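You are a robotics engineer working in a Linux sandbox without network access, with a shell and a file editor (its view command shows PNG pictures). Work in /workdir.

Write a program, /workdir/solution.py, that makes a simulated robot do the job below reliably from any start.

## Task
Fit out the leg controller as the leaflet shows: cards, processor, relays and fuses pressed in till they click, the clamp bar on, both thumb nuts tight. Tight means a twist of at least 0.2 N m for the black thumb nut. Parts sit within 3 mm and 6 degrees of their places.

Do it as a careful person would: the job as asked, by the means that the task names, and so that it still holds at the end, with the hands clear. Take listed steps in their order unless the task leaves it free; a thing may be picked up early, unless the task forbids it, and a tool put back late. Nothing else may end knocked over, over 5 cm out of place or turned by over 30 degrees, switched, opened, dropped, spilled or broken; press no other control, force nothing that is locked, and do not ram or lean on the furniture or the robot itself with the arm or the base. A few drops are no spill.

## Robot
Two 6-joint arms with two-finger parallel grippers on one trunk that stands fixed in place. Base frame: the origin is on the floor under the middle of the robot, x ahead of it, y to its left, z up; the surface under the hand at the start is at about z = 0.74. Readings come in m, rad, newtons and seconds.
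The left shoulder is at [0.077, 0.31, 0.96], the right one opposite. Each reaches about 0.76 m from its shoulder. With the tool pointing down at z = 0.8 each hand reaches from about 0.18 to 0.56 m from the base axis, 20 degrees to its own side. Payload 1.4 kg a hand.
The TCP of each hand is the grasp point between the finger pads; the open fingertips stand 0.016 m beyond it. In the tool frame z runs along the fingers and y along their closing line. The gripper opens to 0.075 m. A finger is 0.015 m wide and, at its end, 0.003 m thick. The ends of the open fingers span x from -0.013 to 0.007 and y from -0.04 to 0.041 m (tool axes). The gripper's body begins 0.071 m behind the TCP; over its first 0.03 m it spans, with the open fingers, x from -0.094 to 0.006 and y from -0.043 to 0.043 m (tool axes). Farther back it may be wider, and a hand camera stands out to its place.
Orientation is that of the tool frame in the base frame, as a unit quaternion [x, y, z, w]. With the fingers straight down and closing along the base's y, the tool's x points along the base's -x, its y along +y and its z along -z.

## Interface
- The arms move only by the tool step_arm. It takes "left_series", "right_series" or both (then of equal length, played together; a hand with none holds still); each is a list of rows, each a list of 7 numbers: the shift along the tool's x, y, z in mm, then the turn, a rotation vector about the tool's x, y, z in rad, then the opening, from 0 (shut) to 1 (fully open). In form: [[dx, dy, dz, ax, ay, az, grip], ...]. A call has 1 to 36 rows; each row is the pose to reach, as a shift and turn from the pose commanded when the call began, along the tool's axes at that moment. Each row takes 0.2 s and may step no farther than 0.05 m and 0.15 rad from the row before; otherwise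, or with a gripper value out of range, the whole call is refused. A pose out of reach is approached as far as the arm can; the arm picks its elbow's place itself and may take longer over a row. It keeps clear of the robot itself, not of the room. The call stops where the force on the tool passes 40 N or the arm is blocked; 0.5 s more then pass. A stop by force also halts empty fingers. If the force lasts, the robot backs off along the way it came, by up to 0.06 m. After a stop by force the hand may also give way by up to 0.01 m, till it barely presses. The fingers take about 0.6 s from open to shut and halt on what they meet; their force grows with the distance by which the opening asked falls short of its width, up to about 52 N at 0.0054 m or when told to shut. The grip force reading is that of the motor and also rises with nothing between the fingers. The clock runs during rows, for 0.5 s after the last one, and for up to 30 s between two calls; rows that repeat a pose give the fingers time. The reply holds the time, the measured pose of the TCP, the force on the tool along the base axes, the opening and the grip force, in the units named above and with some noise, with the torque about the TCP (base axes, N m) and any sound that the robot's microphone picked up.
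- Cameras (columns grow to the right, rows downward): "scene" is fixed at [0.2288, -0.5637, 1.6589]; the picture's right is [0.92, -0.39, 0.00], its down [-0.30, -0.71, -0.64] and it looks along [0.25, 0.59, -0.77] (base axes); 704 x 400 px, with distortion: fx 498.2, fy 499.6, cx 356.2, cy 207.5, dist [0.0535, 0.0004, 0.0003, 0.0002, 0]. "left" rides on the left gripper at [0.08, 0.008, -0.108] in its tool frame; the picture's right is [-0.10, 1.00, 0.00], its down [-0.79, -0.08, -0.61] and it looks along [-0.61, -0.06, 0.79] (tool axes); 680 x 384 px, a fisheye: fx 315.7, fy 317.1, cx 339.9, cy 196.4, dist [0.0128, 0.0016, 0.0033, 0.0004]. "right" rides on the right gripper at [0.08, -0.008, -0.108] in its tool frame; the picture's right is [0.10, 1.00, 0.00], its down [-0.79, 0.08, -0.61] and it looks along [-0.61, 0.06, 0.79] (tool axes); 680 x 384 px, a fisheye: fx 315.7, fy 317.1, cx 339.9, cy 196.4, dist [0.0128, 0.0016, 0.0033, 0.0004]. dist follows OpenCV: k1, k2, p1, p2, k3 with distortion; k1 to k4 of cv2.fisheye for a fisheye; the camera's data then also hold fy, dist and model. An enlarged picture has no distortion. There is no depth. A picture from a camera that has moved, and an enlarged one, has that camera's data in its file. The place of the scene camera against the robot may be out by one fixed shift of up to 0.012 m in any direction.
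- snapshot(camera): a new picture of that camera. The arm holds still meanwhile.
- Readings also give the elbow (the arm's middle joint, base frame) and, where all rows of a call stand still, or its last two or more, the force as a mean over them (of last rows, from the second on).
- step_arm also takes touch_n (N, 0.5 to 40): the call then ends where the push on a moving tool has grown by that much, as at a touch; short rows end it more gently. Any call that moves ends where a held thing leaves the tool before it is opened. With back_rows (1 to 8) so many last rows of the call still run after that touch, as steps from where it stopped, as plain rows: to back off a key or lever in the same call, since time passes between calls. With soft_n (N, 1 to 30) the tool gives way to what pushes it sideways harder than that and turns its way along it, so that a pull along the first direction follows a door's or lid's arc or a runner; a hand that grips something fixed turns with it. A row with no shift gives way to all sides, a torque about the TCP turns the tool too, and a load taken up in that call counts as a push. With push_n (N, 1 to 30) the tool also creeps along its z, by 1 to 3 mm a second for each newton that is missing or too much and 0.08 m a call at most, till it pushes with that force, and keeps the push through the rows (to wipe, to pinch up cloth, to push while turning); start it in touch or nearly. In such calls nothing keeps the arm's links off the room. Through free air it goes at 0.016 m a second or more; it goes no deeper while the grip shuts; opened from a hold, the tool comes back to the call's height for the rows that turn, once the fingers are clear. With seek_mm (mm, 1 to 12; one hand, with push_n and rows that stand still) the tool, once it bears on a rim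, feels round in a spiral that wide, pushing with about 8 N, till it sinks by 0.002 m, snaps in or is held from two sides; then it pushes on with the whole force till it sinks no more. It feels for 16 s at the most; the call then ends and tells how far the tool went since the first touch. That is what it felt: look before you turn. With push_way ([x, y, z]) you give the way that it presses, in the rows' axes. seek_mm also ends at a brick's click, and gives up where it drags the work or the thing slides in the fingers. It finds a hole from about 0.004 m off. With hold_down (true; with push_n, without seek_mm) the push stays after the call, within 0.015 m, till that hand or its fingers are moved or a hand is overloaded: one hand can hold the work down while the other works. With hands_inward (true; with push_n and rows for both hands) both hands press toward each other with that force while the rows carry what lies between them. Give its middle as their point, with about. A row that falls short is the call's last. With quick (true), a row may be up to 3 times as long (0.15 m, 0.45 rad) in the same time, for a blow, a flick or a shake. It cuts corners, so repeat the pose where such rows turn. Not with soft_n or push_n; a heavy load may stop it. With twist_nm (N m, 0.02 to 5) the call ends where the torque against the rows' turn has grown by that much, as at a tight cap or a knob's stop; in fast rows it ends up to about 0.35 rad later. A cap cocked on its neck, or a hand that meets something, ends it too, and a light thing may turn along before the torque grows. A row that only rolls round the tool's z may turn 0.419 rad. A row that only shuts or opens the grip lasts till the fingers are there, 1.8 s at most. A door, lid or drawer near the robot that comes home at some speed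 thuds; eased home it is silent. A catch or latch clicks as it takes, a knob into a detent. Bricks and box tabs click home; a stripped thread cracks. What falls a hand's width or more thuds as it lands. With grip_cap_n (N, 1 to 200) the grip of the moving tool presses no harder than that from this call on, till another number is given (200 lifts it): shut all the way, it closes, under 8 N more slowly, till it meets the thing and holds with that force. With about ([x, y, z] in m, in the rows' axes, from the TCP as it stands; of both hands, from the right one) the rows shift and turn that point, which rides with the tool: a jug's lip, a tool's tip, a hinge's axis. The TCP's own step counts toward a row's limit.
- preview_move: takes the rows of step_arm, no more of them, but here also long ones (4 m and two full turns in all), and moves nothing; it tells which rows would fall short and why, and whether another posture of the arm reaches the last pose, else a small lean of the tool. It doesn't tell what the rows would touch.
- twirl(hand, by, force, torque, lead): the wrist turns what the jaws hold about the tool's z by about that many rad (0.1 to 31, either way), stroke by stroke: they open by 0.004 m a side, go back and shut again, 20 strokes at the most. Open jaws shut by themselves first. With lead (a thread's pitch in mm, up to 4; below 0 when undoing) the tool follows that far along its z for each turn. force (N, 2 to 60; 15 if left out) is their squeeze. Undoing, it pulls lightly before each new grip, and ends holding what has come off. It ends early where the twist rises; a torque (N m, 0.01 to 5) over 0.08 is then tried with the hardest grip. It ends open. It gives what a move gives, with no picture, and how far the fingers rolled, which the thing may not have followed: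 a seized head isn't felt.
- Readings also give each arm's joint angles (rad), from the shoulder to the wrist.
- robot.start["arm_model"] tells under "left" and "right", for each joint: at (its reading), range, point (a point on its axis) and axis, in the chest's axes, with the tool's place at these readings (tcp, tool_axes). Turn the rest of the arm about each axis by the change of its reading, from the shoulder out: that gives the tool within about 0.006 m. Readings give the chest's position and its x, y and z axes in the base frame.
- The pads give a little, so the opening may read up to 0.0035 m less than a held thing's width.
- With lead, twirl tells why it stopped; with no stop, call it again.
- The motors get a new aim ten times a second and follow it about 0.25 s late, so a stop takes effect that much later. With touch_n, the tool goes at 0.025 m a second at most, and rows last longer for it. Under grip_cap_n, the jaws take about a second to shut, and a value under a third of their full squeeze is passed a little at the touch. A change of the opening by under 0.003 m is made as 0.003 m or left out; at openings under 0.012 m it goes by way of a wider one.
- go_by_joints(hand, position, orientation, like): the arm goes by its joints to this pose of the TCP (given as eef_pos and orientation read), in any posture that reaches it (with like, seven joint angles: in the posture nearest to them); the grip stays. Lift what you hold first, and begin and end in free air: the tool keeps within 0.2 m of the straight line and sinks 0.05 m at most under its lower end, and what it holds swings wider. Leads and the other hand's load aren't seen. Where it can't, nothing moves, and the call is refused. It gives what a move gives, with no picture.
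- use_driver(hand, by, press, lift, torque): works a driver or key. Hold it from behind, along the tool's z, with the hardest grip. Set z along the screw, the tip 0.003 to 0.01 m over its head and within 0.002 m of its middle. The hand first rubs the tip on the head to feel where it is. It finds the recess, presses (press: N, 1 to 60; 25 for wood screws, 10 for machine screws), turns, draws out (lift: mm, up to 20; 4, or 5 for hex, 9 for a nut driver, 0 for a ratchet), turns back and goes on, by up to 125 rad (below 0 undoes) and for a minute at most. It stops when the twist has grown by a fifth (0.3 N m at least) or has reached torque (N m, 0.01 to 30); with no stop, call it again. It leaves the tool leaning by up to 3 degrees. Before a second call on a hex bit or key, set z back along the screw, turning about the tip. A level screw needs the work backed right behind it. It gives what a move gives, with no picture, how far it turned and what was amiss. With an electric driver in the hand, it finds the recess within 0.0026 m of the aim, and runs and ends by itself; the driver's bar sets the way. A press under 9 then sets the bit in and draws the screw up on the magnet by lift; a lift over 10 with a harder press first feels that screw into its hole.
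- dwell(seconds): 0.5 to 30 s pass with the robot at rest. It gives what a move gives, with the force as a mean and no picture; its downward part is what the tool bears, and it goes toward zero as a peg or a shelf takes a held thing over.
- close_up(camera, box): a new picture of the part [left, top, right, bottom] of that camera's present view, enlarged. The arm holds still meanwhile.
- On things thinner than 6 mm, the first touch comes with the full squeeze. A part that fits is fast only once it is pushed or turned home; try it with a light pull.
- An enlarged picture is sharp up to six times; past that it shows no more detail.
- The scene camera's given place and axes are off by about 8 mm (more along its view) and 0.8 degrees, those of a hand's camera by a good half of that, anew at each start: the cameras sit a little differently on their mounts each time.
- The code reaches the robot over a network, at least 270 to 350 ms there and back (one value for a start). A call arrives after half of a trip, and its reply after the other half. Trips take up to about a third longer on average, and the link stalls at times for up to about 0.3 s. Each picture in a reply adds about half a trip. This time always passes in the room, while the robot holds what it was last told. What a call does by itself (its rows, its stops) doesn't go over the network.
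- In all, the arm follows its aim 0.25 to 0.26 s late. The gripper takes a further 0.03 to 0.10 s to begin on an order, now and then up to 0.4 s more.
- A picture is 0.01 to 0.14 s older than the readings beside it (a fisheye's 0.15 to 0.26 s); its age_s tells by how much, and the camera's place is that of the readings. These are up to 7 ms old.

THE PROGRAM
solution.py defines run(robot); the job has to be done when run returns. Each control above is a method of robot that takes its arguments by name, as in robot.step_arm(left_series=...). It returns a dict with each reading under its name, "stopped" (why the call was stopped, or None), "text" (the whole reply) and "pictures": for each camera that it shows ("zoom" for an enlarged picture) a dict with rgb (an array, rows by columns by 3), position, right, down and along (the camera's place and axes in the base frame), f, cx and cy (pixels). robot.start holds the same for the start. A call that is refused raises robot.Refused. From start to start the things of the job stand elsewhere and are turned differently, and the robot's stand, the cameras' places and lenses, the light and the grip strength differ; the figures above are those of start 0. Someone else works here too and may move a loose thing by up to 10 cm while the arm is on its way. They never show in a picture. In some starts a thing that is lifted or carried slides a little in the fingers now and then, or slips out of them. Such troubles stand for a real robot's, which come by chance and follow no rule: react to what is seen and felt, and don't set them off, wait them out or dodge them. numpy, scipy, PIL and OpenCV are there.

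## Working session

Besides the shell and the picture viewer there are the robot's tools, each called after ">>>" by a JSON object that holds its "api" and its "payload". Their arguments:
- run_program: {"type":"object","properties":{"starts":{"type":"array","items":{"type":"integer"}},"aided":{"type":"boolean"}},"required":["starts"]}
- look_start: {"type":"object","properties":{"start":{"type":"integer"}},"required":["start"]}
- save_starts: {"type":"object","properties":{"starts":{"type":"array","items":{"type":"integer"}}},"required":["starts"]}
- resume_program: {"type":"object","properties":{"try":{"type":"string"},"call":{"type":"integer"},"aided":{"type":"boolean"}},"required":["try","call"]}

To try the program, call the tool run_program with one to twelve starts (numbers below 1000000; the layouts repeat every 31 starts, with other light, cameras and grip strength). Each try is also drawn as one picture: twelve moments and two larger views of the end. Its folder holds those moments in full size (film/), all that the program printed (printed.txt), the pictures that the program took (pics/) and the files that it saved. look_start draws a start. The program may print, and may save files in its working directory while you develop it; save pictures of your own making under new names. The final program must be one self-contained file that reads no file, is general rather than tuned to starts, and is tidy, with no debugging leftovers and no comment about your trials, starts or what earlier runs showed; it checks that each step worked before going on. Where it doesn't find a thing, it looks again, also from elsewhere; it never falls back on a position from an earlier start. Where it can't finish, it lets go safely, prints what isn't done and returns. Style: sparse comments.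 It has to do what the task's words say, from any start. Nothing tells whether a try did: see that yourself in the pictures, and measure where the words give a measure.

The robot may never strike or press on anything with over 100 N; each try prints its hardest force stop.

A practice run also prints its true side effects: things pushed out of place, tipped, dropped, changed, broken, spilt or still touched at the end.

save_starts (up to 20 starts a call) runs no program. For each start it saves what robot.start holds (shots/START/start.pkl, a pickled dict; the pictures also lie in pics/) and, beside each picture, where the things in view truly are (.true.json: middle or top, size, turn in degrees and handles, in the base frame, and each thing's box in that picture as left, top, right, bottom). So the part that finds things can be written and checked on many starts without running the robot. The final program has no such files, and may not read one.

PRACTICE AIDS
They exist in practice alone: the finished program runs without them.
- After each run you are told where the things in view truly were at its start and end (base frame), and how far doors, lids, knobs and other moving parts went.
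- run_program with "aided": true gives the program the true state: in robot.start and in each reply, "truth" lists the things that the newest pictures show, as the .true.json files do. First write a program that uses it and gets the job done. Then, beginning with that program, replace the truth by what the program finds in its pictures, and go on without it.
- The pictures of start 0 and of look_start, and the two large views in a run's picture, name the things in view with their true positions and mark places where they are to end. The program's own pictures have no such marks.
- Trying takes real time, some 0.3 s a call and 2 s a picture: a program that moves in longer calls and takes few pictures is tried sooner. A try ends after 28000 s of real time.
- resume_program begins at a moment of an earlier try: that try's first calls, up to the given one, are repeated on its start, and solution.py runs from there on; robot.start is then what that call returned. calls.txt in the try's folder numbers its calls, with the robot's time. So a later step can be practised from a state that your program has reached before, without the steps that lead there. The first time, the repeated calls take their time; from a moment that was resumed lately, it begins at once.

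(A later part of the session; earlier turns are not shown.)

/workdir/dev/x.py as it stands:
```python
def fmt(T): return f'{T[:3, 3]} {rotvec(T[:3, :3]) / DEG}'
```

```bash
cd /workdir; cat src/40_arm.py src/45_space.py
```

```text
# ---------------------------------------------------------------- the arms

HANDS = ('left', 'right')
SIDE = {'left': 1, 'right': -1}
DOWN = np.diag([-1.0, 1.0, -1.0])
FULL_GAP = 75.0
BASE_PLAY = 0.15 * DEG
JOINT_STIFFNESS = np.array([80, 80, 80, 10, 10, 10]) * 1000.0    # N mm / rad


class Trouble(Exception):
    """A step did not work as meant."""


def camera_pose(picture):
    u, _, v = np.linalg.svd(np.column_stack([picture['right'], picture['down'], picture['along']]))
    return pose(u @ v, np.array(picture['position']) * 1000)


def tool_pose(reply, hand):
    return pose(Rotation.from_quat(reply[hand + '_orientation']).as_matrix(),
                np.array(reply[hand + '_eef_pos']) * 1000)


class Estimate:
    """A Kalman filter over both arms' errors and the places of the things that lie flat on the table.

    Per arm: joint offsets, a shift of the whole arm, a shift of the tool, and the joints' passing play.
    """
    OFFSET, SHIFT, TOOL, PLAY = slice(0, 6), slice(6, 9), slice(9, 12), slice(12, 18)
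    PLAY_SD = np.array([0.1, 0.15, 0.25, 0.25, 0.15, 0.12]) * DEG
    MARKS = (CHASSIS, CARD_BOARD, FUSE_BOARD)

    def __init__(self):
        arm = np.r_[np.array([1, 1.2, 1.2, 3, 2, 4]) * DEG, 10, 10, 5, 1, 0.5, 1, self.PLAY_SD]
        self.x = np.zeros(45)
        self.P = np.diag(np.r_[arm, arm, np.ones(9)] ** 2)
        self.found = {}

    @staticmethod
    def of_arm(hand):
        return 18 * HANDS.index(hand) + np.arange(18)

    def of_mark(self, model):
        return 36 + 3 * self.MARKS.index(model) + np.arange(3)

    def place(self, model):
        turn, x, y = self.x[self.of_mark(model)]
        return pose(rot(EZ * turn), [x, y, TABLE])

    def add(self, model, T):
        i = self.of_mark(model)
        self.x[i] = yaw_of(T), T[0, 3], T[1, 3]
        self.P[i], self.P[:, i] = 0, 0
        self.P[i, i] = (10 * DEG) ** 2, 40 ** 2, 40 ** 2
        self.found[model] = True

    def loosen(self, model, shift, turn):
        i = self.of_mark(model)
        self.P[i, i] += np.array([turn * DEG, shift, shift]) ** 2

    def moved(self, hand, change):
        """The joints' play is partly new after a move."""
        i = self.of_arm(hand)[self.PLAY]
        keep = np.exp(-(np.abs(change) + 0.002) / 0.03)
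        self.x[i] *= keep
        self.P[i] *= keep[:, None]
        self.P[:, i] *= keep
        self.P[i, i] += self.PLAY_SD ** 2 * (1 - keep ** 2)

    def jacobian(self, model, hand, q, at):
        """How a mark seems to turn about `at` and to shift, for each error, as that hand's camera sees it."""
        T, points, axes = fk(hand, q)
        J = np.zeros((6, len(self.x)))
        arm, (turn, x, y) = self.of_arm(hand), self.of_mark(model)
        J[:, arm[self.OFFSET]] = J[:, arm[self.PLAY]] = -np.vstack([axes.T, np.cross(axes, at - points).T])
        J[3:, arm[self.SHIFT]], J[3:, arm[self.TOOL]] = -np.eye(3), -T[:3, :3]
        J[2, turn], J[3:, turn] = 1, np.cross(EZ, at - self.place(model)[:3, 3])
        J[3, x] = J[4, y] = 1
        return J

    def update(self, J, error, noise):
        S = J @ self.P @ J.T + noise
        K = self.P @ J.T @ np.linalg.inv(S)
        self.x += K @ error
        self.P -= K @ S @ K.T
        self.P = (self.P + self.P.T) / 2


class Arm:
    def __init__(self, robot, hand, estimate):
        self.robot, self.hand, self.estimate = robot, hand, estimate
        self.reading = self.aim = tool_pose(robot.start, hand)
        self.q = ik(hand, self.reading)[0]
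        self.slack = 0.0
        self.mount = self.given_mount = inv(self.reading) @ camera_pose(robot.start['pictures'][hand])
        self.take(robot.start)
        self.opening = FULL_GAP
        self.heard = ''
        self.gain = np.ones(3)
        self.settled = False

    def take(self, reply):
        self.gap = reply[self.hand + '_finger_gap'] * 1000
        self.force = np.array(reply.get(self.hand + '_mean force', reply[self.hand + '_contact_force']))
        self.note(tool_pose(reply, self.hand))

    def note(self, reading):
        q = ik(self.hand, reading)[0]
        self.slack = float(np.clip(self.slack - (q[0] - self.q[0]), -BASE_PLAY, BASE_PLAY))
        self.reading, self.q = reading, q

    def joint_error(self):
        x = self.estimate.x[self.estimate.of_arm(self.hand)]
        return x[Estimate.OFFSET] + x[Estimate.PLAY] + [self.slack, 0, 0, 0, 0, 0]

    def pose_at(self, q):
        """Where the tool truly is at these joint readings."""
        x = self.estimate.x[self.estimate.of_arm(self.hand)]
        T = fk(self.hand, q + self.joint_error())[0]
        return shifted(T, x[Estimate.SHIFT] + T[:3, :3] @ x[Estimate.TOOL])

    @property
    def pose(self):
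        return self.pose_at(self.q)

    def joints(self, poses):
        """The joint readings that put the tool truly at these poses, and their margins."""
        x = self.estimate.x[self.estimate.of_arm(self.hand)]
        R, p = poses[:, :3, :3], poses[:, :3, 3]
        q, margin = ik_many(self.hand, R, p - x[Estimate.SHIFT] - R @ x[Estimate.TOOL], self.joint_error())
        return q, margin

    def joints_at(self, T):
        q, margin = self.joints(T[None])
        return q[0], float(margin[0])

    def command(self, T):
        return fk(self.hand, self.joints_at(T)[0])[0]

    def rows(self, aims):
        back = inv(self.aim)
        grip = float(np.clip(self.opening / FULL_GAP, 0, 1))
        return [[*map(float, np.r_[(back @ T)[:3, 3], rotvec((back @ T)[:3, :3])]), grip] for T in aims]

    def play(self, aims, **options):
        """Run through commanded poses, in as many calls as it takes; tells whether the arm got through."""
        for i in range(0, len(aims), 36):
            before, some = self.q, aims[i:i + 36]
            reply = self.robot.step_arm(**{self.hand + '_series': self.rows(some)}, **options)
            self.take(reply)
            self.heard += str(reply.get('heard', ''))
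            self.aim = self.reading if reply['stopped'] else some[-1]
            self.estimate.moved(self.hand, self.q - before)
            if reply['stopped']:
                return False
        return True

    def straight(self, goal, pace, start=None):
        start = self.aim if start is None else start
        n = int(max(norm(goal[:3, 3] - start[:3, 3]) / pace, angle(goal[:3, :3], start[:3, :3]) / min(0.12, pace / 60)))
        return [between(start, goal, (i + 1) / (n + 1)) for i in range(n + 1)]

    def line(self, T, pace=25.0, hold=0, **options):
        """Move straight to the true pose T, `pace` mm a row."""
        goal = self.command(T)
        return self.play(self.straight(goal, pace) + [goal] * hold, **options)

    def sweep(self, goals, hold=0):
        """Move joint by joint through the given joint readings, slowing down at the end."""
        way = [ik(self.hand, self.aim)[0]]
        for goal in goals:
            way += list(np.linspace(way[-1], goal, int(np.abs(goal - way[-1]).max() / 0.008) + 2)[1:])
        poses = [fk(self.hand, q)[0] for q in way[::-1]]
        aims, pace = [poses[0]], 0.12
        for T in poses[1:-1]:
            if max(norm(T[:3, 3] - aims[-1][:3, 3]) / 34, angle(T[:3, :3], aims[-1][:3, :3]) / 0.115) > pace:
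                aims.append(T)
                pace = min(1.0, pace * 1.8)
        return self.play(aims[::-1] + aims[:1] * hold)

    def grip(self, opening, **options):
        self.opening = opening
        return self.play([self.aim], **options)

    def screens(self):
        return [(gripper_model(round(self.gap * 2) / 2), inv(self.mount))]

    def look(self, point=None, radius=None):
        """An enlarged picture of what lies within `radius` of a point, or of all that the camera can give."""
        uv, half = np.array([340.0, 194.0]), 190
        if point is not None:
            v = apply(inv(self.pose @ self.mount), point)
            uv += 316 * math.atan2(math.hypot(v[0], v[1]), v[2]) * unit(v[:2])
            half = int(np.clip(316 * math.atan2(radius, norm(v)), 57, 190))
        u, v = np.clip(uv, half, [680 - half, 384 - half])
        picture = self.robot.close_up(camera=self.hand, box=[int(c) for c in (u - half, v - half, u + half, v + half)])
        picture = picture['pictures']['zoom']
        self.given = camera_pose(picture)
        self.note(self.given @ inv(self.given_mount))
        view = View(picture, self.pose @ self.mount, self.gain, self.screens())
        view.arm, view.q = self, self.q
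        return view

    def calibrate(self):
        """Find where the camera truly sits by looking at the open fingers."""
        self.opening = FULL_GAP
        self.play([self.aim] * 6)
        reading = self.reading
        view = self.look()
        self.given_mount = inv(reading) @ self.given
        self.note(reading)
        view.T, view.screens = self.mount, []
        fit = fit_pose(gripper_model(round(self.gap, 1)), np.eye(4), [view], error=14, held=stiffness(0.5, 6), count=500)
        if fit.quality > 0.5:
            self.mount = inv(fit.T) @ self.mount
        return fit.quality > 0.5

    def correct(self, model, fit, view, pull=None):
        """Take a fit of a mark into the estimate; `pull` is the information that drew the fit to its known place."""
        known = self.estimate.place(model)
        centre = apply(known, model.centre)
        J = self.estimate.jacobian(model, self.hand, self.q + self.joint_error(), centre)
        noise = np.linalg.inv(fit.info + stiffness(30, 300))
        off = np.r_[rotvec(fit.T[:3, :3] @ known[:3, :3].T), fit.centre - centre]
        if pull is not None:
            off += noise @ pull @ off
        floor = stiffness(0.03, 0.05) if model is CHASSIS else stiffness(0.3, 0.4)
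        self.estimate.update(J, off, noise + np.linalg.inv(floor))
        view.T = self.pose @ self.mount

    def locate(self, model, view, others=()):
        """Correct the estimate, and the view's pose, by a mark as the view shows it."""
        known = self.estimate.place(model)
        centre = apply(known, model.centre)
        J = self.estimate.jacobian(model, self.hand, self.q + self.joint_error(), centre)
        doubt = J @ self.estimate.P @ J.T
        error = 3 * math.sqrt(np.trace(doubt[3:, 3:]) / 2 + np.trace(doubt[:3, :3]) * 50 ** 2)
        held = np.linalg.inv(doubt * 4)
        fit = fit_pose(model, known, [view], others, np.clip(error, 2.5, 16), held=held, count=500)
        if fit.quality > 0.4 and fit.seen > 50:
            self.correct(model, fit, view, held)
        return fit
# ---------------------------------------------------------------- room to move

def hand_points():
    """Points on the fingers' ends and on the rest of the hand; the last column is the finger (-1, 1) or 0."""
    zs, swept, thick = np.array(FINGER[::-1]).T
    ends, rest = [], []
    for z in (16, 13, 10, 6, 2, -3, -9, -15, -22, -30, -38, -46, -56):
        edge, out = np.interp(z, zs, swept), np.interp(z, zs, thick)
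        across = np.linspace(edge, FINGER_EDGE, int((FINGER_EDGE - edge) / (4 if z > 0 else 8 if z > -25 else 14)) + 2)
        (ends if z > -25 else rest).extend((x, s * y, z, s) for x in across for y in (0, out) for s in (-1, 1))
    rest += [(x, y, z, 0) for x in np.linspace(-94, 6, 8) for y in np.linspace(-48, 48, 8) for z in (-66, -80)
             if z == -66 or x in (-94, 6) or abs(y) == 48]
    rest += [(-44 + 32 * math.cos(a), 32 * math.sin(a), z, 0) for a in np.arange(8) * math.pi / 4
             for z in range(-95, -215, -22)]
    rest += [(x, y, z, 0) for x in (64, 80, 98) for y in (-22, 0, 22) for z in (-92, -112, -132)]
    rest += [(x, y, -130, 0) for x in (0, 16, 32, 48) for y in (-14, 14)]
    return np.array(ends), np.array(rest)


FINGER_POINTS, BODY_POINTS = hand_points()
HAND_POINTS = np.vstack([FINGER_POINTS[::3], BODY_POINTS])
TIP_POINTS = FINGER_POINTS[FINGER_POINTS[:, 2] == TIP_Z]
CAMERA_STALK = Model([box((62, 98), (-22, 22), (-134, -92), 'finger'), box((-20, 62), (-14, 14), (-146, -114), 'finger')])


def hand_at(poses, gaps, points):
    sideways = np.reshape(gaps, (-1, 1, 1)) / 2 * points[None, :, 3:] * poses[:, None, :3, 1]
    return spread(poses, points[:, :3]) + sideways


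def hand_distance(T, gap, pts):
    """How far the points are from a hand at the pose T."""
    local = apply(inv(T), pts)
    return np.minimum(gripper_model(round(gap * 2) / 2).distance(local), CAMERA_STALK.distance(local))


class Heights:
    """For every spot of the table, the top of whatever lies within each of several distances."""
    CORNER, SIZE = np.array([150, -780]), np.array([750, 1560])
    RADII = np.array([0, 1, 2, 3, 5, 8, 14])

    def __init__(self, things):
        top = np.full(self.SIZE, TABLE, np.float32)
        for model, T in things:
            wire = apply(T, model.wire(1.0))
            (x0, y0), (x1, y1) = np.floor(wire[:, :2].min(0)), np.ceil(wire[:, :2].max(0))
            spots = np.stack(np.meshgrid(np.arange(x0, x1), np.arange(y0, y1), [TABLE]), -1).reshape(-1, 3)
            eye = np.array([(x0 + x1) / 2, (y0 + y1) / 2, TABLE + 20000])
            depth = model.cast(apply(inv(T), eye), (spots - eye) @ T[:3, :3] / 20000)[0]
            spots[:, 2] = np.maximum(eye[2] - depth, TABLE)
            pts = np.vstack([wire, spots])
            np.maximum.at(top.reshape(-1), self.cells(pts), np.float32(pts[:, 2]))
        self.tops = [top.reshape(-1)]
        for r in range(1, self.RADII[-1] + 1):
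            top = cv2.dilate(top, cv2.getStructuringElement(cv2.MORPH_CROSS if r % 2 else cv2.MORPH_RECT, (3, 3)))
            if r in self.RADII:
                self.tops.append(top.reshape(-1))

    def cells(self, pts):
        ij = np.clip((pts[..., :2] - self.CORNER + 0.5).astype(np.int32), 0, self.SIZE - 1)
        return ij[..., 0] * self.SIZE[1] + ij[..., 1]

    def above(self, pts, within=0):
        """How high each point is over all that lies within that distance of it."""
        return pts[..., 2] - self.tops[int(np.searchsorted(self.RADII, within))][self.cells(pts)]

    def sideways(self, pts):
        """For each set of points, how far it could shift sideways without touching; -1 if it touches already."""
        cells, z = self.cells(pts), pts[..., 2]
        free = sum((top[cells] < z).all(-1) for top in self.tops[:5])
        return np.r_[-1, self.RADII][free]

    def room(self, poses, gaps):
        """The sideways play of the fingers at each tool pose; -1 where they or the hand would touch."""
        gaps = np.broadcast_to(gaps, len(poses))
        play = np.full(len(poses), -1)
        i = np.flatnonzero(self.above(hand_at(poses, gaps, TIP_POINTS)).min(1) > 0.4)
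        i = i[self.above(hand_at(poses[i], gaps[i], BODY_POINTS), 8).min(1) > 4]
        play[i] = self.sideways(hand_at(poses[i], gaps[i], FINGER_POINTS))
        return play

    def in_sight(self, eyes, target):
        steps = np.linspace(14, 110, 17)[:, None]
        return (self.above(target + unit(eyes - target)[:, None] * steps) > 0).all(1)


def vantage(arm, heights, target, distance, seen_from=(), raised=17 * DEG):
    """Joint readings from which the hand's camera sees the target well, and not as the earlier views did."""
    grid = np.array([(0.0, 0.0)] + [(t * DEG, a * 22.5 * DEG) for t in (14, 27, 40, 52) for a in range(16)])
    tilt, azimuth = grid.T
    back = np.c_[np.sin(tilt) * np.cos(azimuth), np.sin(tilt) * np.sin(azimuth), np.cos(tilt)]
    aside = frame([0, -math.sin(raised), math.cos(raised)], EY).T
    rolls = np.array([rot(EZ * a * 15 * DEG) @ aside for a in range(24)])
    R = (np.array([frame(-b, np.array([0.31, 0.95, 0])) for b in back])[:, None] @ rolls).reshape(-1, 3, 3)
    back, tilt = np.repeat(back, 24, axis=0), np.repeat(tilt, 24)
    for far in distance * np.array([1, 1.3, 1.7, 2.2]):
        eyes = target + far * back
        poses = poses_of(R, eyes) @ inv(arm.mount)
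        q, margin = arm.joints(poses)
        i = np.flatnonzero((margin > 0.08) & (poses[:, 0, 3] > 230) & (poses[:, 2, 2] < -0.3))
        i = i[heights.above(hand_at(poses[i], FULL_GAP, HAND_POINTS), 14).min(1) > 25]
        if len(i):
            cost = 0.25 * np.abs(q[i] - arm.q).sum(1) + 2 * tilt[i] ** 2 + 0.2 * np.abs(q[i, 4:]).sum(1)
            cost += 3 * ~heights.in_sight(eyes[i], target) + 3 * np.maximum(0.25 - margin[i], 0)
            for eye in seen_from:
                cost += 6 * np.maximum(0.65 - np.arccos(np.clip(back[i] @ unit(eye - target), -1, 1)), 0)
            return q[i[cost.argmin()]], cost.min() + 4 * (far / distance - 1)
    return None, np.inf
```

```bash
cd /workdir; cat src/50_world.py dev/off.py dev/s1.py dev/rec.py dev/load.py build.py
```

```text
# ---------------------------------------------------------------- what lies where

BENCH = (290, -660), (810, 680)
MARK_COLOURS = {CHASSIS: ('pcb', PCB_TOP), CARD_BOARD: ('mat', 11), FUSE_BOARD: ('mat', 11)}
LOOKALIKES = {'green': ('pcb', 'green'), 'red': ('red', 'orange'), 'orange': ('orange', 'red', 'brass'),
              'yellow': ('yellow', 'brass'), 'dark': MATERIALS}
WHITE = 200.0


class Part:
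    def __init__(self, kind, T, score):
        self.kind, self.model, self.T, self.score = kind, kind.model, T, score
        self.arm = self.held = self.seat = None
        self.failures = 0

    @property
    def pose(self):
        if self.arm:
            return self.arm.pose @ self.held
        return self.T

    @property
    def centre(self):
        return apply(self.pose, self.model.centre)


class World:
    def __init__(self):
        self.estimate = Estimate()
        self.parts = []

    @property
    def chassis(self):
        return self.estimate.place(CHASSIS)

    def loose(self, kind=None):
        return [p for p in self.parts if p.arm is None and p.seat is None and kind in (None, p.kind)]

    def missing(self, kind):
        return len(kind.seats) - sum(p.kind is kind for p in self.parts)

    def marks(self):
        return [(model, self.estimate.place(model)) for model in self.estimate.found]

    def things(self, without=(), near=None, reach=70):
        """(model, pose) of all things but those named, or of those near a point."""
        out = [(model, T) for model, T in self.marks() if model not in without]
        out += [(p.model, p.pose if p.seat is None else self.chassis @ p.seat) for p in self.parts if p not in without]
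        return [(m, T) for m, T in out if near is None or norm(apply(T, m.centre) - near) < m.radius + reach]

    def find_mark(self, model, view):
        """Search one view for the chassis or a board that is not known yet."""
        colour, height = MARK_COLOURS[model]
        ground = Ground(view, *BENCH, TABLE + height, 4.0)
        for other, T in self.marks():
            ground.open *= 1 - ground.cover(other, T, 8)
        if ground.mask(colour).sum() * 16 < 9000:
            return False
        starts = flat_guesses(model, colour, [ground], TABLE, 4)
        if not starts:
            return False
        held = stiffness(4, 20) if model is CHASSIS else stiffness([0.5, 0.5, 4], [12, 12, 2])
        starts = [shifted(T, d) for T in starts for d in ([0, 0, 0], [9, 0, 0], [-9, 0, 0], [0, 9, 0], [0, -9, 0])]
        fit = best_fit(model, starts, [view], error=12, held=held, count=400)
        if fit.quality < 0.45 or fit.seen < 120 or overlap(model, fit.T, colour, view)[0] < 0.55:
            return False
        if model is not CHASSIS:
            twin = FUSE_BOARD if model is CARD_BOARD else CARD_BOARD
            if fit_pose(twin, fit.T, [view], error=2, held=held, count=400).quality > fit.quality - 0.08:
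                return False
        self.estimate.add(model, fit.T)
        view.arm.correct(model, fit, view)
        view.arm.settled = True
        return True

    def take_bearings(self, view):
        """Correct the estimate by the marks in a new view."""
        arm = view.arm
        if not arm.settled:
            if CHASSIS in self.estimate.found:
                self.recover(CHASSIS, view)
            else:
                self.find_mark(CHASSIS, view)
            if not arm.settled:
                return
            self.white_balance(view)
        for model, T in self.marks():
            if view.inside(view.project(apply(T, model.wire(12.0)))[0]).mean() > 0.15:
                arm.locate(model, view, self.things([model], apply(T, model.centre), 140))

    def recover(self, model, view):
        """Find a known mark again where the arm's or the mark's place is far out."""
        colour, height = MARK_COLOURS[model]
        known = self.estimate.place(model)
        ground = Ground(view, known[:2, 3] - 260, known[:2, 3] + 260, TABLE + height, 4.0)
        starts = [T for T in flat_guesses(model, colour, [ground], TABLE, 4) if angle(T[:3, :3], known[:3, :3]) < 1]
        starts = [shifted(T, d) for T in starts + [known]
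                  for d in ([0, 0, 0], [9, 0, 0], [-9, 0, 0], [0, 9, 0], [0, -9, 0])]
        fit = best_fit(model, starts, [view], self.things([model]), error=12, held=stiffness(4, 20), count=400)
        if fit.quality < 0.45 or fit.seen < 100:
            return False
        view.arm.correct(model, fit, view)
        view.arm.settled = True
        return True

    def white_balance(self, view):
        spots = np.array([(x + a, y + b, z) for x, y, z in CARD_SEATS for a in (-4, 4) for b in range(-20, 21, 4)])
        uv = view.project(apply(self.chassis, spots))[0]
        uv = uv[view.inside(uv, 2) & (view.cast(self.marks(), uv)[1] == MAT['white'])]
        if len(uv) > 15:
            view.arm.white = np.median(view.sample(uv[None])[0], axis=0) / view.gain
            view.arm.gain = np.clip(WHITE / view.arm.white, 0.75, 1.8)
            view.balance(view.arm.gain)

    def score(self, kind, fit, views, others):
        """How well a fitted pose agrees with the pictures' edges and colours, and with resting on something."""
        shares, areas = np.array([overlap(kind.model, fit.T, kind.colours[0], v, others) for v in views]).T
        if areas.max() < 60:
            return 0.0
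        return fit.quality * float(shares @ areas / areas.sum())

    def rests(self, kind, T, others):
        pts = kind.model.wire(3.0)
        world = apply(T, pts)
        gaps = np.min([world[:, 2] - TABLE] + [m.distance(apply(inv(S), world)) for m, S in others], axis=0)
        sunk = -min(gaps[pts[:, 2] >= 0].min(), (world[:, 2] - TABLE).min())
        return float(step(sunk, 9, 2.5) * step(gaps.min(), 12, 3)) * 0.7 + 0.3

    def best_views(self, point, views, others, count=3):
        """Up to `count` views that show a point large, unhidden and from different sides."""
        rated = []
        ring = np.array([[0, 0, 8], [12, 0, 6], [-12, 0, 6], [0, 12, 6], [0, -12, 6]])
        for view in views:
            uv, depth = view.project(point + ring)
            shown = view.inside(uv, 3) & (view.cast(others, uv)[0] > depth - 15)
            if shown.mean() > 0.5:
                rated.append((shown.mean() ** 2 * view.f / depth[0], unit(view.T[:3, 3] - point), view))
        out = []
        while rated and len(out) < count:
            _, way, view = rated.pop(int(np.argmax([r[0] for r in rated])))
            out.append(view)
            rated = [(worth * (0.5 + 0.5 * step(norm(w - way), 0.05, 0.4)), w, v) for worth, w, v in rated]
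        return out

    def recognise(self, kind, point, views, others, starts=()):
        """The pose of a part of that kind near the point, with its score."""
        starts = list(starts)
        for view in views[:2]:
            starts += guesses(kind.model, kind.colours, view, point, others, reach=kind.model.radius / 3, keep=7)
        fits = []
        for T in starts:
            fit = fit_pose(kind.model, T, views, others, 5, held=stiffness(15, 6), count=90, finest=1)
            fits.append((self.score(kind, fit, views, others) * self.rests(kind, fit.T, others), fit.T))
        fits.sort(key=lambda f: -f[0])
        kept = []
        for _, T in fits:
            if len(kept) < 4 and all(angle(kind.nearest(T, S)[:3, :3], S[:3, :3]) > 6 * DEG or
                                     norm(apply(T, kind.model.centre) - apply(S, kind.model.centre)) > 2 for S in kept):
                kept.append(T)
        fits = [fit_pose(kind.model, T, views, others, 2, held=stiffness(10, 4), count=160) for T in kept]
        scores = [self.score(kind, fit, views, others) * self.rests(kind, fit.T, others) for fit in fits]
        return fits[int(np.argmax(scores))].T, max(scores)

    def unexplained(self, ground, colour):
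        covered = np.zeros(ground.open.shape, np.uint8)
        for model, T in self.things():
            if model is CHASSIS or model not in MARK_COLOURS:
                covered |= ground.cover(model, T, 2, LOOKALIKES.get(colour, ()) if model is CHASSIS else None)
        return ground.open * (1 - covered)

    def lift(self, point, colour, views):
        """Slide a point along the best view's ray to where the other views have that colour, too."""
        eye = views[0].T[:3, 3]
        floor = TABLE + (PCB_TOP if np.all(np.abs(apply(inv(self.chassis), point)[:2]) < [120, 75]) else 0)
        heights = floor + np.arange(4, 42, 2.0)
        along = eye + (point - eye) * ((heights - eye[2]) / (point[2] - eye[2]))[:, None]
        cloud = along[:, None] + np.array(list(itertools.product((-9, -3, 3, 9), (-9, -3, 3, 9), (0,))))
        agree = sum(v.mask(colour, v.project(cloud)[0], v.level_for(point, 3)).mean(1) for v in views)
        weight = np.exp(12 * (agree - agree.max()) - 0.5 * ((heights - floor - 18) / 12) ** 2)
        return weight @ along / weight.sum()

    def find_bar(self, views, grounds):
        for start in flat_guesses(BAR, 'orange', grounds, TABLE + 15, 1):
            centre = apply(start, BAR.centre)
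            others = self.things(near=centre, reach=130)
            shown = [self.best_views(apply(start, [x, 0, 8]), views, others, 2) for x in (-90, 0, 90)]
            shown = list(dict.fromkeys(v for some in shown for v in some))
            starts = [shifted(start, start[:3, :3] @ [x, 0, z]) for x in (-12, 0, 12) for z in (-12, 4)]
            fit = best_fit(BAR, starts, shown, others, error=9, held=stiffness([3, 3, 5], 12))
            score = self.score(BARS, fit, shown, others) if shown else 0
            if score > 0.25:
                self.parts.append(Part(BARS, fit.T, score))

    def find_parts(self, views, low, high, kinds=KINDS):
        """Add the parts that show in the views, between two corners, and are not known yet."""
        grounds = [Ground(view, low, high, TABLE + 18, 2.0) for view in views]
        if BARS in kinds and self.missing(BARS):
            self.find_bar(views, grounds)
        kinds = [k for k in kinds if k is not BARS]
        for colour in dict.fromkeys(k.colours[0] for k in kinds):
            masks, spent = None, np.ones(grounds[0].open.shape, np.float32)
            for _ in range(9):
                wanted = [k for k in kinds if k.colours[0] == colour and self.missing(k)]
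                if not wanted:
                    break
                masks = masks or [g.mask(colour) for g in grounds]
                opens = [self.unexplained(g, colour) for g in grounds]
                evidence = cv2.GaussianBlur(sum(m * o for m, o in zip(masks, opens)), (0, 0), 3)
                evidence *= spent / (cv2.GaussianBlur(sum(g.open for g in grounds), (0, 0), 3) + 0.3)
                at = np.unravel_index(evidence.argmax(), evidence.shape)
                if evidence[at] < 0.12:
                    break
                point = grounds[0].point(at)
                others = self.things(near=point)
                shown = self.best_views(point, views, others)
                cv2.circle(spent, (int(at[1]), int(at[0])), 7, 0, -1)
                if shown:
                    point = self.lift(point, colour, shown)
                    found = [Part(k, *self.recognise(k, point, shown, others)) for k in wanted]
                    part = max(found, key=lambda p: p.score)
                    DEBUG and print('   cand', colour, point.round(), round(float(evidence[at]), 2), len(shown), [round(p.score, 2) for p in found])
                    if part.score > 0.25:
                        self.parts.append(part)
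from dev.vis import *
import time,glob
class Fake:
    def __init__(s,run):
        s.L=[e for e in load(run,False) if e[1]!='note']; s.start=s.L[0][3]; s.i=1
    def nextpic(s):
        j=s.i
        while j<len(s.L) and s.L[j][1]!='close_up': j+=1
        return j
    def step_arm(s,**k):
        return s.L[s.nextpic()-1][3]
    def close_up(s,**k):
        j=s.nextpic(); s.i=j+1; r=s.L[j][3]; rgb(r['pictures']['zoom']); return r
def truth_of(run):
    T={}
    for n,name,k,r in load(run,False):
        for t in r.get('truth') or []: T[(t['name'],tuple(np.round(np.array(t['centre'])*100)))]=t
    return list(T.values())
def survey(run):
    R=Fake(run); W=World(); views=[]; arms={h:Arm(R,h,W.estimate) for h in HANDS}
    for h in HANDS:
        a=arms[h]; a.calibrate()
        for k in range(7):
            a.play([a.aim]); v=a.look(); W.take_bearings(v); views.append(v)
            if a.settled:
                for m in (CARD_BOARD,FUSE_BOARD):
                    if m not in W.estimate.found: W.find_mark(m,v)
    for v in views: v.T=v.arm.pose_at(v.q)@v.arm.mount
    return W,views,arms
KEY={'motor card':'purple motor card','processor':'processor','relay':'power relay','clamp bar':'clamp bar','thumb nut':'thumb nut'}
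def compare(W,truth,verbose=True):
    out=[];bad=0
    for k in KINDS:
        key=KEY.get(k.name,k.name.replace(' ',' blade '))
        ts=[t for t in truth if key in t['name']]; ps=[p for p in W.parts if p.kind is k]
        for t in ts:
            c=np.array(t['centre'])*1000
            p=min(ps,key=lambda p:norm(p.centre-c),default=None)
            if p is None or norm(p.centre-c)>15: out.append(f'MISS({k.name}@{c.round()})'); bad+=1; continue
            ps.remove(p); tl=math.acos(np.clip(p.T[2,2],-1,1))/DEG
            if k is BARS: tl=min(tl,180-tl)
            dy=wrap(yaw_of(p.T)-t['yaw']*DEG)/DEG
            if len(k.symmetries)>1: dy=(dy+90)%180-90
            if k.round or t['tilt']>45: dy=0
            e=norm(p.centre-c); w=abs(tl-t['tilt'])>10 or abs(dy)>10; bad+=w
            out.append(f'{k.name[:3]}:{p.score:.2f}/{e:.0f}'+(f'WRONG({tl:.0f} vs {t["tilt"]},{dy:.0f})' if w else ''))
        for p in ps: out.append(f'FALSE({k.name}@{p.centre.round()} {p.score:.2f})'); bad+=1
    return ' '.join(out),bad
if __name__=='__main__':
    runs=[r.split('/')[-1] for a in sys.argv[2:] for r in sorted(glob.glob(f'runs/{a}*'))]
    sol.DEBUG=sys.argv[1]=='v'
    for run in runs:
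        t=time.time(); W,views,arms=survey(run); t1=time.time(); truth=truth_of(run)
        s=run+' '
        for m,key in ((CHASSIS,'chassis'),(CARD_BOARD,'card board'),(FUSE_BOARD,'relay board')):
            tt=[x for x in truth if key in x['name']]
            if m not in W.estimate.found: s+=f'NO {key} '
            elif tt:
                T=W.estimate.place(m); s+=f"{(T[:2,3]-np.array(tt[0]['centre'][:2])*1000).round()}/{wrap(yaw_of(T)-tt[0]['yaw']*DEG)/DEG:.1f} "
        print(s,[getattr(a,'white',None) for a in arms.values()],round(t1-t,1))
        if sys.argv[1]!='m':
            W.find_parts(views,*BENCH); print('  ',compare(W,truth)[0],round(time.time()-t1,1))
            if sys.argv[1]=='v': mont([draw(v,W.things()) for v in views if v is not views[5] and v is not views[12]],'tmp/a.png',4,.75)
def run(robot):
    robot = Rec(robot); est = Estimate(); arms = {h: Arm(robot, h, est) for h in HANDS}
    hs = Heights([(Model([box((350, 750), (-600, 600), (740, 830), 'mat')]), np.eye(4))])
    for h in HANDS:
        a = arms[h]; a.calibrate(); s = SIDE[h]; home = a.q
        for x, y, d in [(500, 30, 370), (430, 110, 320), (610, 110, 320), (610, 300, 320), (430, 300, 320), (430, 490, 320), (610, 490, 320)]:
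            p = np.array([x, s * y, 755.]); q, c = vantage(a, hs, p, d)
            a.sweep([q], hold=3); a.look()
        a.sweep([home])
import pickle as _pk, time as _time, os as _os
np.set_printoptions(precision=2, suppress=True, linewidth=170)
class Rec:
    def __init__(s, robot, pics=True):
        s.robot = robot; s.start = robot.start; s.Refused = robot.Refused
        s.f = open('log.pk', 'wb'); s.n = 0; s.pics = pics
        s.put('start', {}, robot.start)
    def put(s, name, k, r):
        r = dict(r)
        P = {}
        for c, p in (r.get('pictures') or {}).items():
            p = dict(p)
            rgb = p.pop('rgb')
            if s.pics: p['png'] = cv2.imencode('.jpg', rgb[..., ::-1], [cv2.IMWRITE_JPEG_QUALITY, 98, cv2.IMWRITE_JPEG_SAMPLING_FACTOR, cv2.IMWRITE_JPEG_SAMPLING_FACTOR_444])[1]
            P[c] = p
        r['pictures'] = P
        _pk.dump((s.n, name, k, r), s.f); s.f.flush()
    def note(s, k, **r):
        _pk.dump((s.n, 'note', k, r), s.f); s.f.flush()
    def __getattr__(s, name):
        fn = getattr(s.robot, name)
        def call(**k):
            r = fn(**k); s.n += 1
            s.put(name, k, r)
            return r
        return call
def rpose(r, h):
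    return pose(Rotation.from_quat(r[h + '_orientation']).as_matrix(), np.array(r[h + '_eef_pos']) * 1000)
def _named():
    out = {}
    for k, v in list(globals().items()):
        if isinstance(v, dict) and k.isupper():
            out.update({f'{k}:{j}': w for j, w in v.items() if type(w).__name__ in ('Model', 'Kind')})
        elif type(v).__name__ in ('Model', 'Kind') or (isinstance(v, type) and v.__module__ == Rec.__module__): out[k] = v
    return out
def save(robot, name, **k):
    ids = {id(v): n for n, v in _named().items()}; ids[id(robot)] = 'ROBOT'
    class P(_pk.Pickler):
        def persistent_id(s, o):
            if type(o).__name__ == 'View': return 'NONE'
            if isinstance(o, dict) and 'pictures' in o and o['pictures']: return 'NONE'
            return ids.get(id(o))
    with open(name if '.' in name else f'/workdir/tmp/{name}.pk', 'wb') as f: P(f).dump(k)
def restore(robot, name):
    G = _named(); G['ROBOT'] = robot; G['NONE'] = None
    class U(_pk.Unpickler):
        def persistent_load(s, n): return G[n]
    return U(open(name if '.' in name else f'/workdir/tmp/{name}.pk', 'rb')).load()
import pickle,cv2,numpy as np,sys
sys.path.insert(0,'/workdir')
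from mont import mont
np.set_printoptions(precision=2, suppress=True, linewidth=170)
def load(run,decode=True):
    out=[];f=open(f'/workdir/runs/{run}/log.pk','rb')
    while True:
        try: n,name,k,r=pickle.load(f)
        except Exception: break
        if decode:
          for p in r.get('pictures',{}).values():
            if 'png' in p: p['rgb']=cv2.imdecode(p['png'],1)[...,::-1].copy()
        out.append((n,name,k,r))
    return out
def rgb(p):
    if 'rgb' not in p: p['rgb']=cv2.imdecode(p['png'],1)[...,::-1].copy()
    return p['rgb']
def lab(im,t):
    im=np.ascontiguousarray(im[...,::-1]).copy(); cv2.putText(im,str(t),(5,18),0,0.6,(0,255,255),2); return im
def partviews(run):
    out=[];nm=None
    for n,name,k,r in load(run,False):
        if name=='note': nm=k
        elif name=='close_up' and nm: out.append((nm,n,r['pictures']['zoom'],r.get('truth')))
    return out
import sys,glob
def build(main=None,out='solution.py',only=None):
    s=''
    for f in sorted(glob.glob('/workdir/src/*.py')):
        s+=open(f).read().rstrip('\n')+'\n\n\n'
    s=s.rstrip('\n')+'\n'
    open('/workdir/sol.py','w').write(s)
    if main:
        s+='\n\n'+open('/workdir/dev/rec.py').read()+'\n\n'+open('/workdir/dev/x.py').read()+'\n\n'+open(main).read()
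    if out: open('/workdir/'+out,'w').write(s)
if __name__=='__main__':
    a=sys.argv[1] if len(sys.argv)>1 else 'lib'
    if a=='lib': build(None,None)
    elif a=='final': build()
    else: build(a)
```

```bash
cd /workdir; export OMP_NUM_THREADS=1 OPENBLAS_NUM_THREADS=1; python3 build.py; (timeout 550 python3 -m dev.off p 017 018_start3 018_start43 > tmp/o1.txt 2>&1 &) ; timeout 550 python3 -m dev.off p 018_start46 018_start48 018_start5 018_start60 > tmp/o2.txt 2>&1; sleep 5; cat tmp/o1.txt tmp/o2.txt
```

```text
017_start0 [-2.  2.]/-0.5 [-1.  3.]/-0.1 [-2.  3.]/-0.4  [array([191., 194., 195.], dtype=float32), array([205., 196., 187.], dtype=float32)] 1.6
   MISS(motor card@[472. 412. 775.]) mot:0.31/4 mot:0.54/4 mot:0.44/4 pro:0.50/3 rel:0.31/14WRONG(19 vs 90,0) rel:0.35/8 red:0.50/3 ora:0.42/3 gre:0.43/4 yel:0.29/4WRONG(63 vs 14,1) cla:0.47/7 thu:0.34/6 thu:0.40/7 7.7
017_start14 [-7. -0.]/0.5 [-7.  1.]/-0.1 [-6.  0.]/0.2  [array([192. , 201. , 207.5], dtype=float32), array([198. , 197.5, 195. ], dtype=float32)] 1.5
   MISS(motor card@[465. 413. 775.]) MISS(motor card@[476. 358. 775.]) mot:0.47/8 MISS(motor card@[503. 214. 756.]) pro:0.45/6 rel:0.53/6 rel:0.33/9 red:0.31/8 ora:0.83/4 gre:0.26/12WRONG(118 vs 88,0) yel:0.40/7 cla:0.41/8 thu:0.28/9 thu:0.49/5 7.9
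018_start34 [-3.  0.]/-0.1 [-2.  0.]/0.5 [-2.  0.]/0.1  [array([187., 183., 179.], dtype=float32), array([235. , 233. , 229.5], dtype=float32)] 1.9
   MISS(motor card@[457. 460. 775.]) MISS(motor card@[462. 405. 775.]) MISS(motor card@[467. 351. 776.]) mot:0.42/3 pro:0.44/3 rel:0.45/3 rel:0.40/2 red:0.64/1 ora:0.34/2 gre:0.47/3 yel:0.54/6 cla:0.51/3 thu:0.42/1WRONG(28 vs 0,0) thu:0.45/6 8.0
018_start37 [-9. -2.]/0.2 [-8. -2.]/-0.3 [-10.  -3.]/0.0  [array([216., 212., 202.], dtype=float32), array([242., 235., 226.], dtype=float32)] 1.6
   MISS(motor card@[472. 411. 775.]) MISS(motor card@[472. 355. 775.]) MISS(motor card@[472. 299. 775.]) mot:0.45/11 pro:0.41/12 rel:0.29/12 rel:0.43/13 MISS(red fuse@[ 539. -223.  767.]) MISS(orange fuse@[643. -51. 756.]) MISS(green fuse@[ 478. -116.  755.]) MISS(yellow fuse@[ 434. -294.  755.]) FALSE(yellow fuse@[ 417. -298.  748.] 0.26) cla:0.36/10 thu:0.61/9 thu:0.61/8 13.7
018_start39 [-2.  3.]/0.5 [-3.  3.]/0.3 [1. 4.]/0.4  [array([197., 202., 205.], dtype=float32), array([186., 186., 190.], dtype=float32)] 2.0
   MISS(motor card@[447. 403. 775.]) MISS(motor card@[454. 347. 775.]) MISS(motor card@[501. 274. 764.]) MISS(motor card@[467. 236. 775.]) pro:0.39/7 rel:0.45/4 rel:0.53/7 red:0.39/7 ora:0.52/7 gre:0.30/7WRONG(77 vs 88,0) yel:0.37/3WRONG(98 vs 88,0) cla:0.31/6 thu:0.39/8 thu:0.32/8WRONG(19 vs 0,0) 7.9
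018_start43 [-1. -2.]/-0.2 [-1. -2.]/0.0 [-1. -2.]/0.0  [array([254., 254., 240.], dtype=float32), array([233.5, 230. , 226. ], dtype=float32)] 1.7
   MISS(motor card@[468. 463. 775.]) MISS(motor card@[468. 407. 775.]) mot:0.50/4 mot:0.28/6 pro:0.49/2 rel:0.55/2 rel:0.40/4 red:0.32/5 MISS(orange fuse@[ 507. -295.  755.]) gre:0.51/4WRONG(65 vs 88,0) yel:0.57/2 cla:0.48/6 thu:0.26/11 MISS(thumb nut@[593. 520. 753.]) 11.2
018_start46 [ 1. -7.]/0.2 [ 4. -6.]/-0.7 [ 0. -6.]/-0.3  [array([188. , 185.5, 168. ], dtype=float32), array([229., 214., 201.], dtype=float32)] 2.2
   MISS(motor card@[480. 312. 775.]) MISS(motor card@[478. 256. 775.]) MISS(motor card@[477. 200. 775.]) mot:0.32/8 pro:0.34/8 rel:0.25/9WRONG(87 vs 180,0) rel:0.54/6 red:0.30/7 ora:0.35/6WRONG(99 vs 88,0) MISS(green fuse@[ 466. -279.  755.]) yel:0.25/7 cla:0.50/9 thu:0.34/4WRONG(15 vs 0,0) thu:0.36/8 9.9
018_start48 [-3. -3.]/-0.5 [-3. -2.]/-0.1 [-4. -3.]/0.2  [array([182., 188., 187.], dtype=float32), array([235. , 235. , 227.5], dtype=float32)] 1.9
   MISS(motor card@[472. 411. 775.]) MISS(motor card@[472. 355. 775.]) MISS(motor card@[472. 299. 775.]) MISS(motor card@[472. 243. 775.]) MISS(processor@[533. -84. 753.]) rel:0.29/8WRONG(111 vs 90,0) rel:0.43/7 red:0.48/4 MISS(orange fuse@[ 417. -229.  750.]) gre:0.35/5WRONG(103 vs 88,0) yel:0.43/4 cla:0.59/3 thu:0.43/2WRONG(15 vs 0,0) thu:0.40/3 13.3
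018_start50 [ 5. -2.]/-0.6 [ 9. -3.]/-0.6 [ 1. -4.]/-0.7  [array([217. , 210.5, 200.5], dtype=float32), array([166., 168., 167.], dtype=float32)] 1.5
   MISS(motor card@[464. 305. 775.]) MISS(motor card@[470. 249. 775.]) MISS(motor card@[476. 193. 775.]) mot:0.41/9 pro:0.45/3 rel:0.30/6WRONG(74 vs 90,0) rel:0.26/6 red:0.60/3 ora:0.38/3 gre:0.51/2 MISS(yellow fuse@[ 410. -318.  756.]) cla:0.31/9 thu:0.41/11 thu:0.44/9WRONG(15 vs 0,0) 8.9
018_start52 [-3.  1.]/0.5 [-4.  2.]/-0.2 [-3.  0.]/0.6  [array([199.5, 189.5, 177.5], dtype=float32), array([221., 214., 200.], dtype=float32)] 1.7
   MISS(motor card@[496. 412. 775.]) MISS(motor card@[489. 357. 775.]) MISS(motor card@[482. 301. 775.]) mot:0.43/4 pro:0.49/3 rel:0.70/3 rel:0.28/9WRONG(99 vs 3,-22) red:0.45/4 ora:0.47/9 gre:0.31/3 yel:0.52/5 cla:0.37/5 thu:0.43/6 thu:0.34/4 7.9
018_start58 [-3.  2.]/0.0 [-4.  2.]/0.6 [-2.  1.]/0.2  [array([202.5, 197.5, 193. ], dtype=float32), array([253., 246., 237.], dtype=float32)] 1.8
   MISS(motor card@[460. 457. 775.]) MISS(motor card@[470. 403. 775.]) mot:0.38/5 MISS(motor card@[490. 292. 775.]) pro:0.33/5 rel:0.40/3 rel:0.52/2 red:0.50/1WRONG(75 vs 88,0) MISS(orange fuse@[ 413. -174.  756.]) FALSE(orange fuse@[ 784. -161.  759.] 0.32) gre:0.40/6WRONG(116 vs 105,0) yel:0.32/4 cla:0.58/5 thu:0.43/5 thu:0.38/3WRONG(21 vs 0,0) 8.0
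018_start60 [4. 2.]/0.5 [3. 3.]/0.2 [5. 3.]/0.2  [array([209., 204., 195.], dtype=float32), array([186., 185., 181.], dtype=float32)] 1.7
   MISS(motor card@[522. 411. 775.]) MISS(motor card@[522. 355. 775.]) mot:0.34/5 mot:0.28/4 pro:0.44/6 rel:0.52/7 rel:0.35/6WRONG(6 vs 90,0) red:0.43/5 ora:0.29/8WRONG(114 vs 88,0) gre:0.45/6 yel:0.37/5WRONG(79 vs 121,0) cla:0.46/7 thu:0.32/4WRONG(36 vs 0,0) thu:0.29/9WRONG(12 vs 0,0) 7.8
```

View /workdir/start0/pics/000_scene.png

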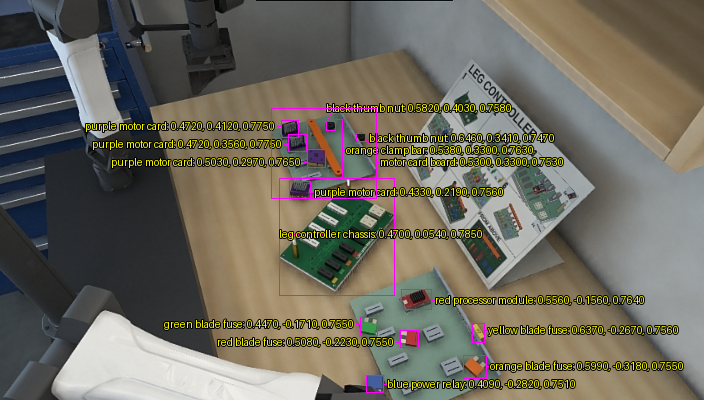

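```bash
cd /workdir; export OMP_NUM_THREADS=1 OPENBLAS_NUM_THREADS=1; cat dev/vis.py | head -40; python3 -m dev.off v 018_start48
```

```text
from dev.load import *
from sol import *
import sol
def campose(p): return pose(np.column_stack([p['right'],p['down'],p['along']]),np.array(p['position'])*1000)
def ortho(T):
    u,s,v=np.linalg.svd(T[:3,:3]); return pose(u@v,T[:3,3])
def mkview(p,**k):
    rgb(p); return View(p,ortho(campose(p)),**k)
def rpose(r, h):
    return pose(Rotation.from_quat(r[h + '_orientation']).as_matrix(), np.array(r[h + '_eef_pos']) * 1000)
def draw(view,things,others=(),text='',scale=1,crop=None):
    im=np.clip(view.levels[0],0,255).astype(np.uint8)[...,::-1].copy()
    if scale!=1: im=cv2.resize(im,None,fx=scale,fy=scale,interpolation=cv2.INTER_CUBIC)
    for i,(m,T) in enumerate(things):
        o=Outline(view,m,T,list(others)+[t for j,t in enumerate(things) if j!=i],2500)
        if len(o.pts)<1: continue
        o.search(T,0,3); r,s,uv,_=o.match(T,1.2)
        for p,q in zip((uv+.5)*scale-.5,s):
            cv2.circle(im,(int(round(p[0]*16)),int(round(p[1]*16))),10,(0,255,255) if q>.3 else (255,0,255),-1,cv2.LINE_AA,4)
    if crop is not None:
        x0,y0,x1,y1=[int(c*scale) for c in crop]; im=im[max(y0,0):y1,max(x0,0):x1].copy()
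    cv2.putText(im,str(text),(5,18),0,0.6,(0,0,0),4);cv2.putText(im,str(text),(5,18),0,0.6,(0,255,255),1)
    return im
def calibrate(build,P,items,free=None,iters=6,error0=4,prior=None,verbose=True,count=1200,reg=3):
    """items: list of [view,T,others,(args)]; adjusts P and each T"""
    names=[k for k in P if free is None or k in free]; P0=dict(P)
    args=[tuple(i[3]) if len(i)>3 else () for i in items]
    for it in range(iters):
        M={}
        for a in set(args):
            m=build(P,*a); dV=[];dS=[]
            for k in names:
                Q=dict(P);Q[k]+=.01; m2=build(Q,*a); dV.append((m2.verts-m.verts)/.01); dS.append((m2.soft-m.soft)/.01)
            M[a]=m,np.array(dV),np.array(dS)
        n=len(names); N=n+6*len(items)
        reach=max(3,int(error0*0.7**it))
        os=[]
        for it_,a in zip(items,args):
            o=Outline(it_[0],M[a][0],it_[1],it_[2],count); os.append(o)
            if len(o.pts): o.search(it_[1],0,reach)
018_start48 [-3. -3.]/-0.5 [-3. -2.]/-0.1 [-4. -3.]/0.2  [array([182., 188., 187.], dtype=float32), array([235. , 235. , 227.5], dtype=float32)] 1.8
   cand purple [453. 409. 763.] 0.27 3 [np.float64(0.04)]
   cand purple [485. 239. 764.] 0.26 3 [np.float64(0.05)]
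   cand purple [480. 298. 755.] 0.25 3 [np.float64(0.04)]
   cand purple [458. 355. 765.] 0.25 3 [np.float64(0.15)]
   cand purple [485. 412. 761.] 0.24 3 [np.float64(0.04)]
   cand purple [487. 354. 763.] 0.22 3 [np.float64(0.05)]
   cand purple [471. 354. 763.] 0.21 3 [np.float64(0.1)]
   cand purple [461. 297. 764.] 0.21 2 [np.float64(0.11)]
   cand purple [486. 249. 776.] 0.2 3 [np.float64(0.09)]
   cand red [ 504. -210.  759.] 0.85 3 [np.float64(0.06), np.float64(0.48)]
   cand red [515. -89. 754.] 0.41 3 [np.float64(0.03)]
   cand red [529. -90. 749.] 0.31 3 [np.float64(0.24)]
   cand red [546. -91. 755.] 0.3 3 [np.float64(0.24)]
   cand red [524. -77. 756.] 0.22 3 [np.float64(0.24)]
   cand red [538. -79. 756.] 0.21 3 [np.float64(0.24)]
   cand red [699. -88. 760.] 0.21 3 [np.float64(0.01)]
   cand red [554. -80. 760.] 0.17 3 [np.float64(0.04)]
   cand red [ 520. -104.  757.] 0.15 3 [np.float64(0.04)]
   cand blue [ 398. -302.  754.] 0.86 3 [np.float64(0.17)]
   cand blue [ 490. -344.  759.] 0.81 3 [np.float64(0.43)]
   cand blue [ 401. -316.  755.] 0.54 3 [np.float64(0.15)]
   cand blue [ 399. -287.  751.] 0.5 3 [np.float64(0.17)]
   cand blue [ 409. -299.  746.] 0.45 3 [np.float64(0.24)]
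   cand blue [ 388. -310.  760.] 0.44 3 [np.float64(0.18)]
   cand blue [ 707. -124.  759.] 0.41 3 [np.float64(0.04)]
   cand blue [ 393. -295.  768.] 0.29 3 [np.float64(0.29)]
   cand orange [ 417. -223.  756.] 0.42 3 [np.float64(0.03)]
   cand orange [773. -99. 754.] 0.38 3 [np.float64(0.03)]
   cand orange [774. -85. 755.] 0.35 3 [np.float64(0.04)]
   cand orange [ 775. -113.  754.] 0.29 3 [np.float64(0.03)]
   cand orange [ 405. -226.  759.] 0.28 3 [np.float64(0.03)]
   cand orange [ 775. -152.  754.] 0.27 3 [np.float64(0.03)]
   cand orange [ 412. -235.  749.] 0.25 3 [np.float64(0.12)]
   cand orange [ 771. -139.  760.] 0.24 3 [np.float64(0.01)]
   cand orange [ 411. -213.  751.] 0.21 3 [np.float64(0.07)]
   cand green [ 467. -118.  761.] 0.85 3 [np.float64(0.35)]
   cand yellow [ 574. -210.  758.] 0.85 3 [np.float64(0.43)]
   cand dark [469. 463. 754.] 0.8 2 [np.float64(0.4)]
   cand dark [646. 259. 752.] 0.77 3 [np.float64(0.43)]
   MISS(motor card@[472. 411. 775.]) MISS(motor card@[472. 355. 775.]) MISS(motor card@[472. 299. 775.]) MISS(motor card@[472. 243. 775.]) MISS(processor@[533. -84. 753.]) rel:0.29/8WRONG(111 vs 90,0) rel:0.43/7 red:0.48/4 MISS(orange fuse@[ 417. -229.  750.]) gre:0.35/5WRONG(103 vs 88,0) yel:0.43/4 cla:0.59/3 thu:0.43/2WRONG(15 vs 0,0) thu:0.40/3 14.0
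```

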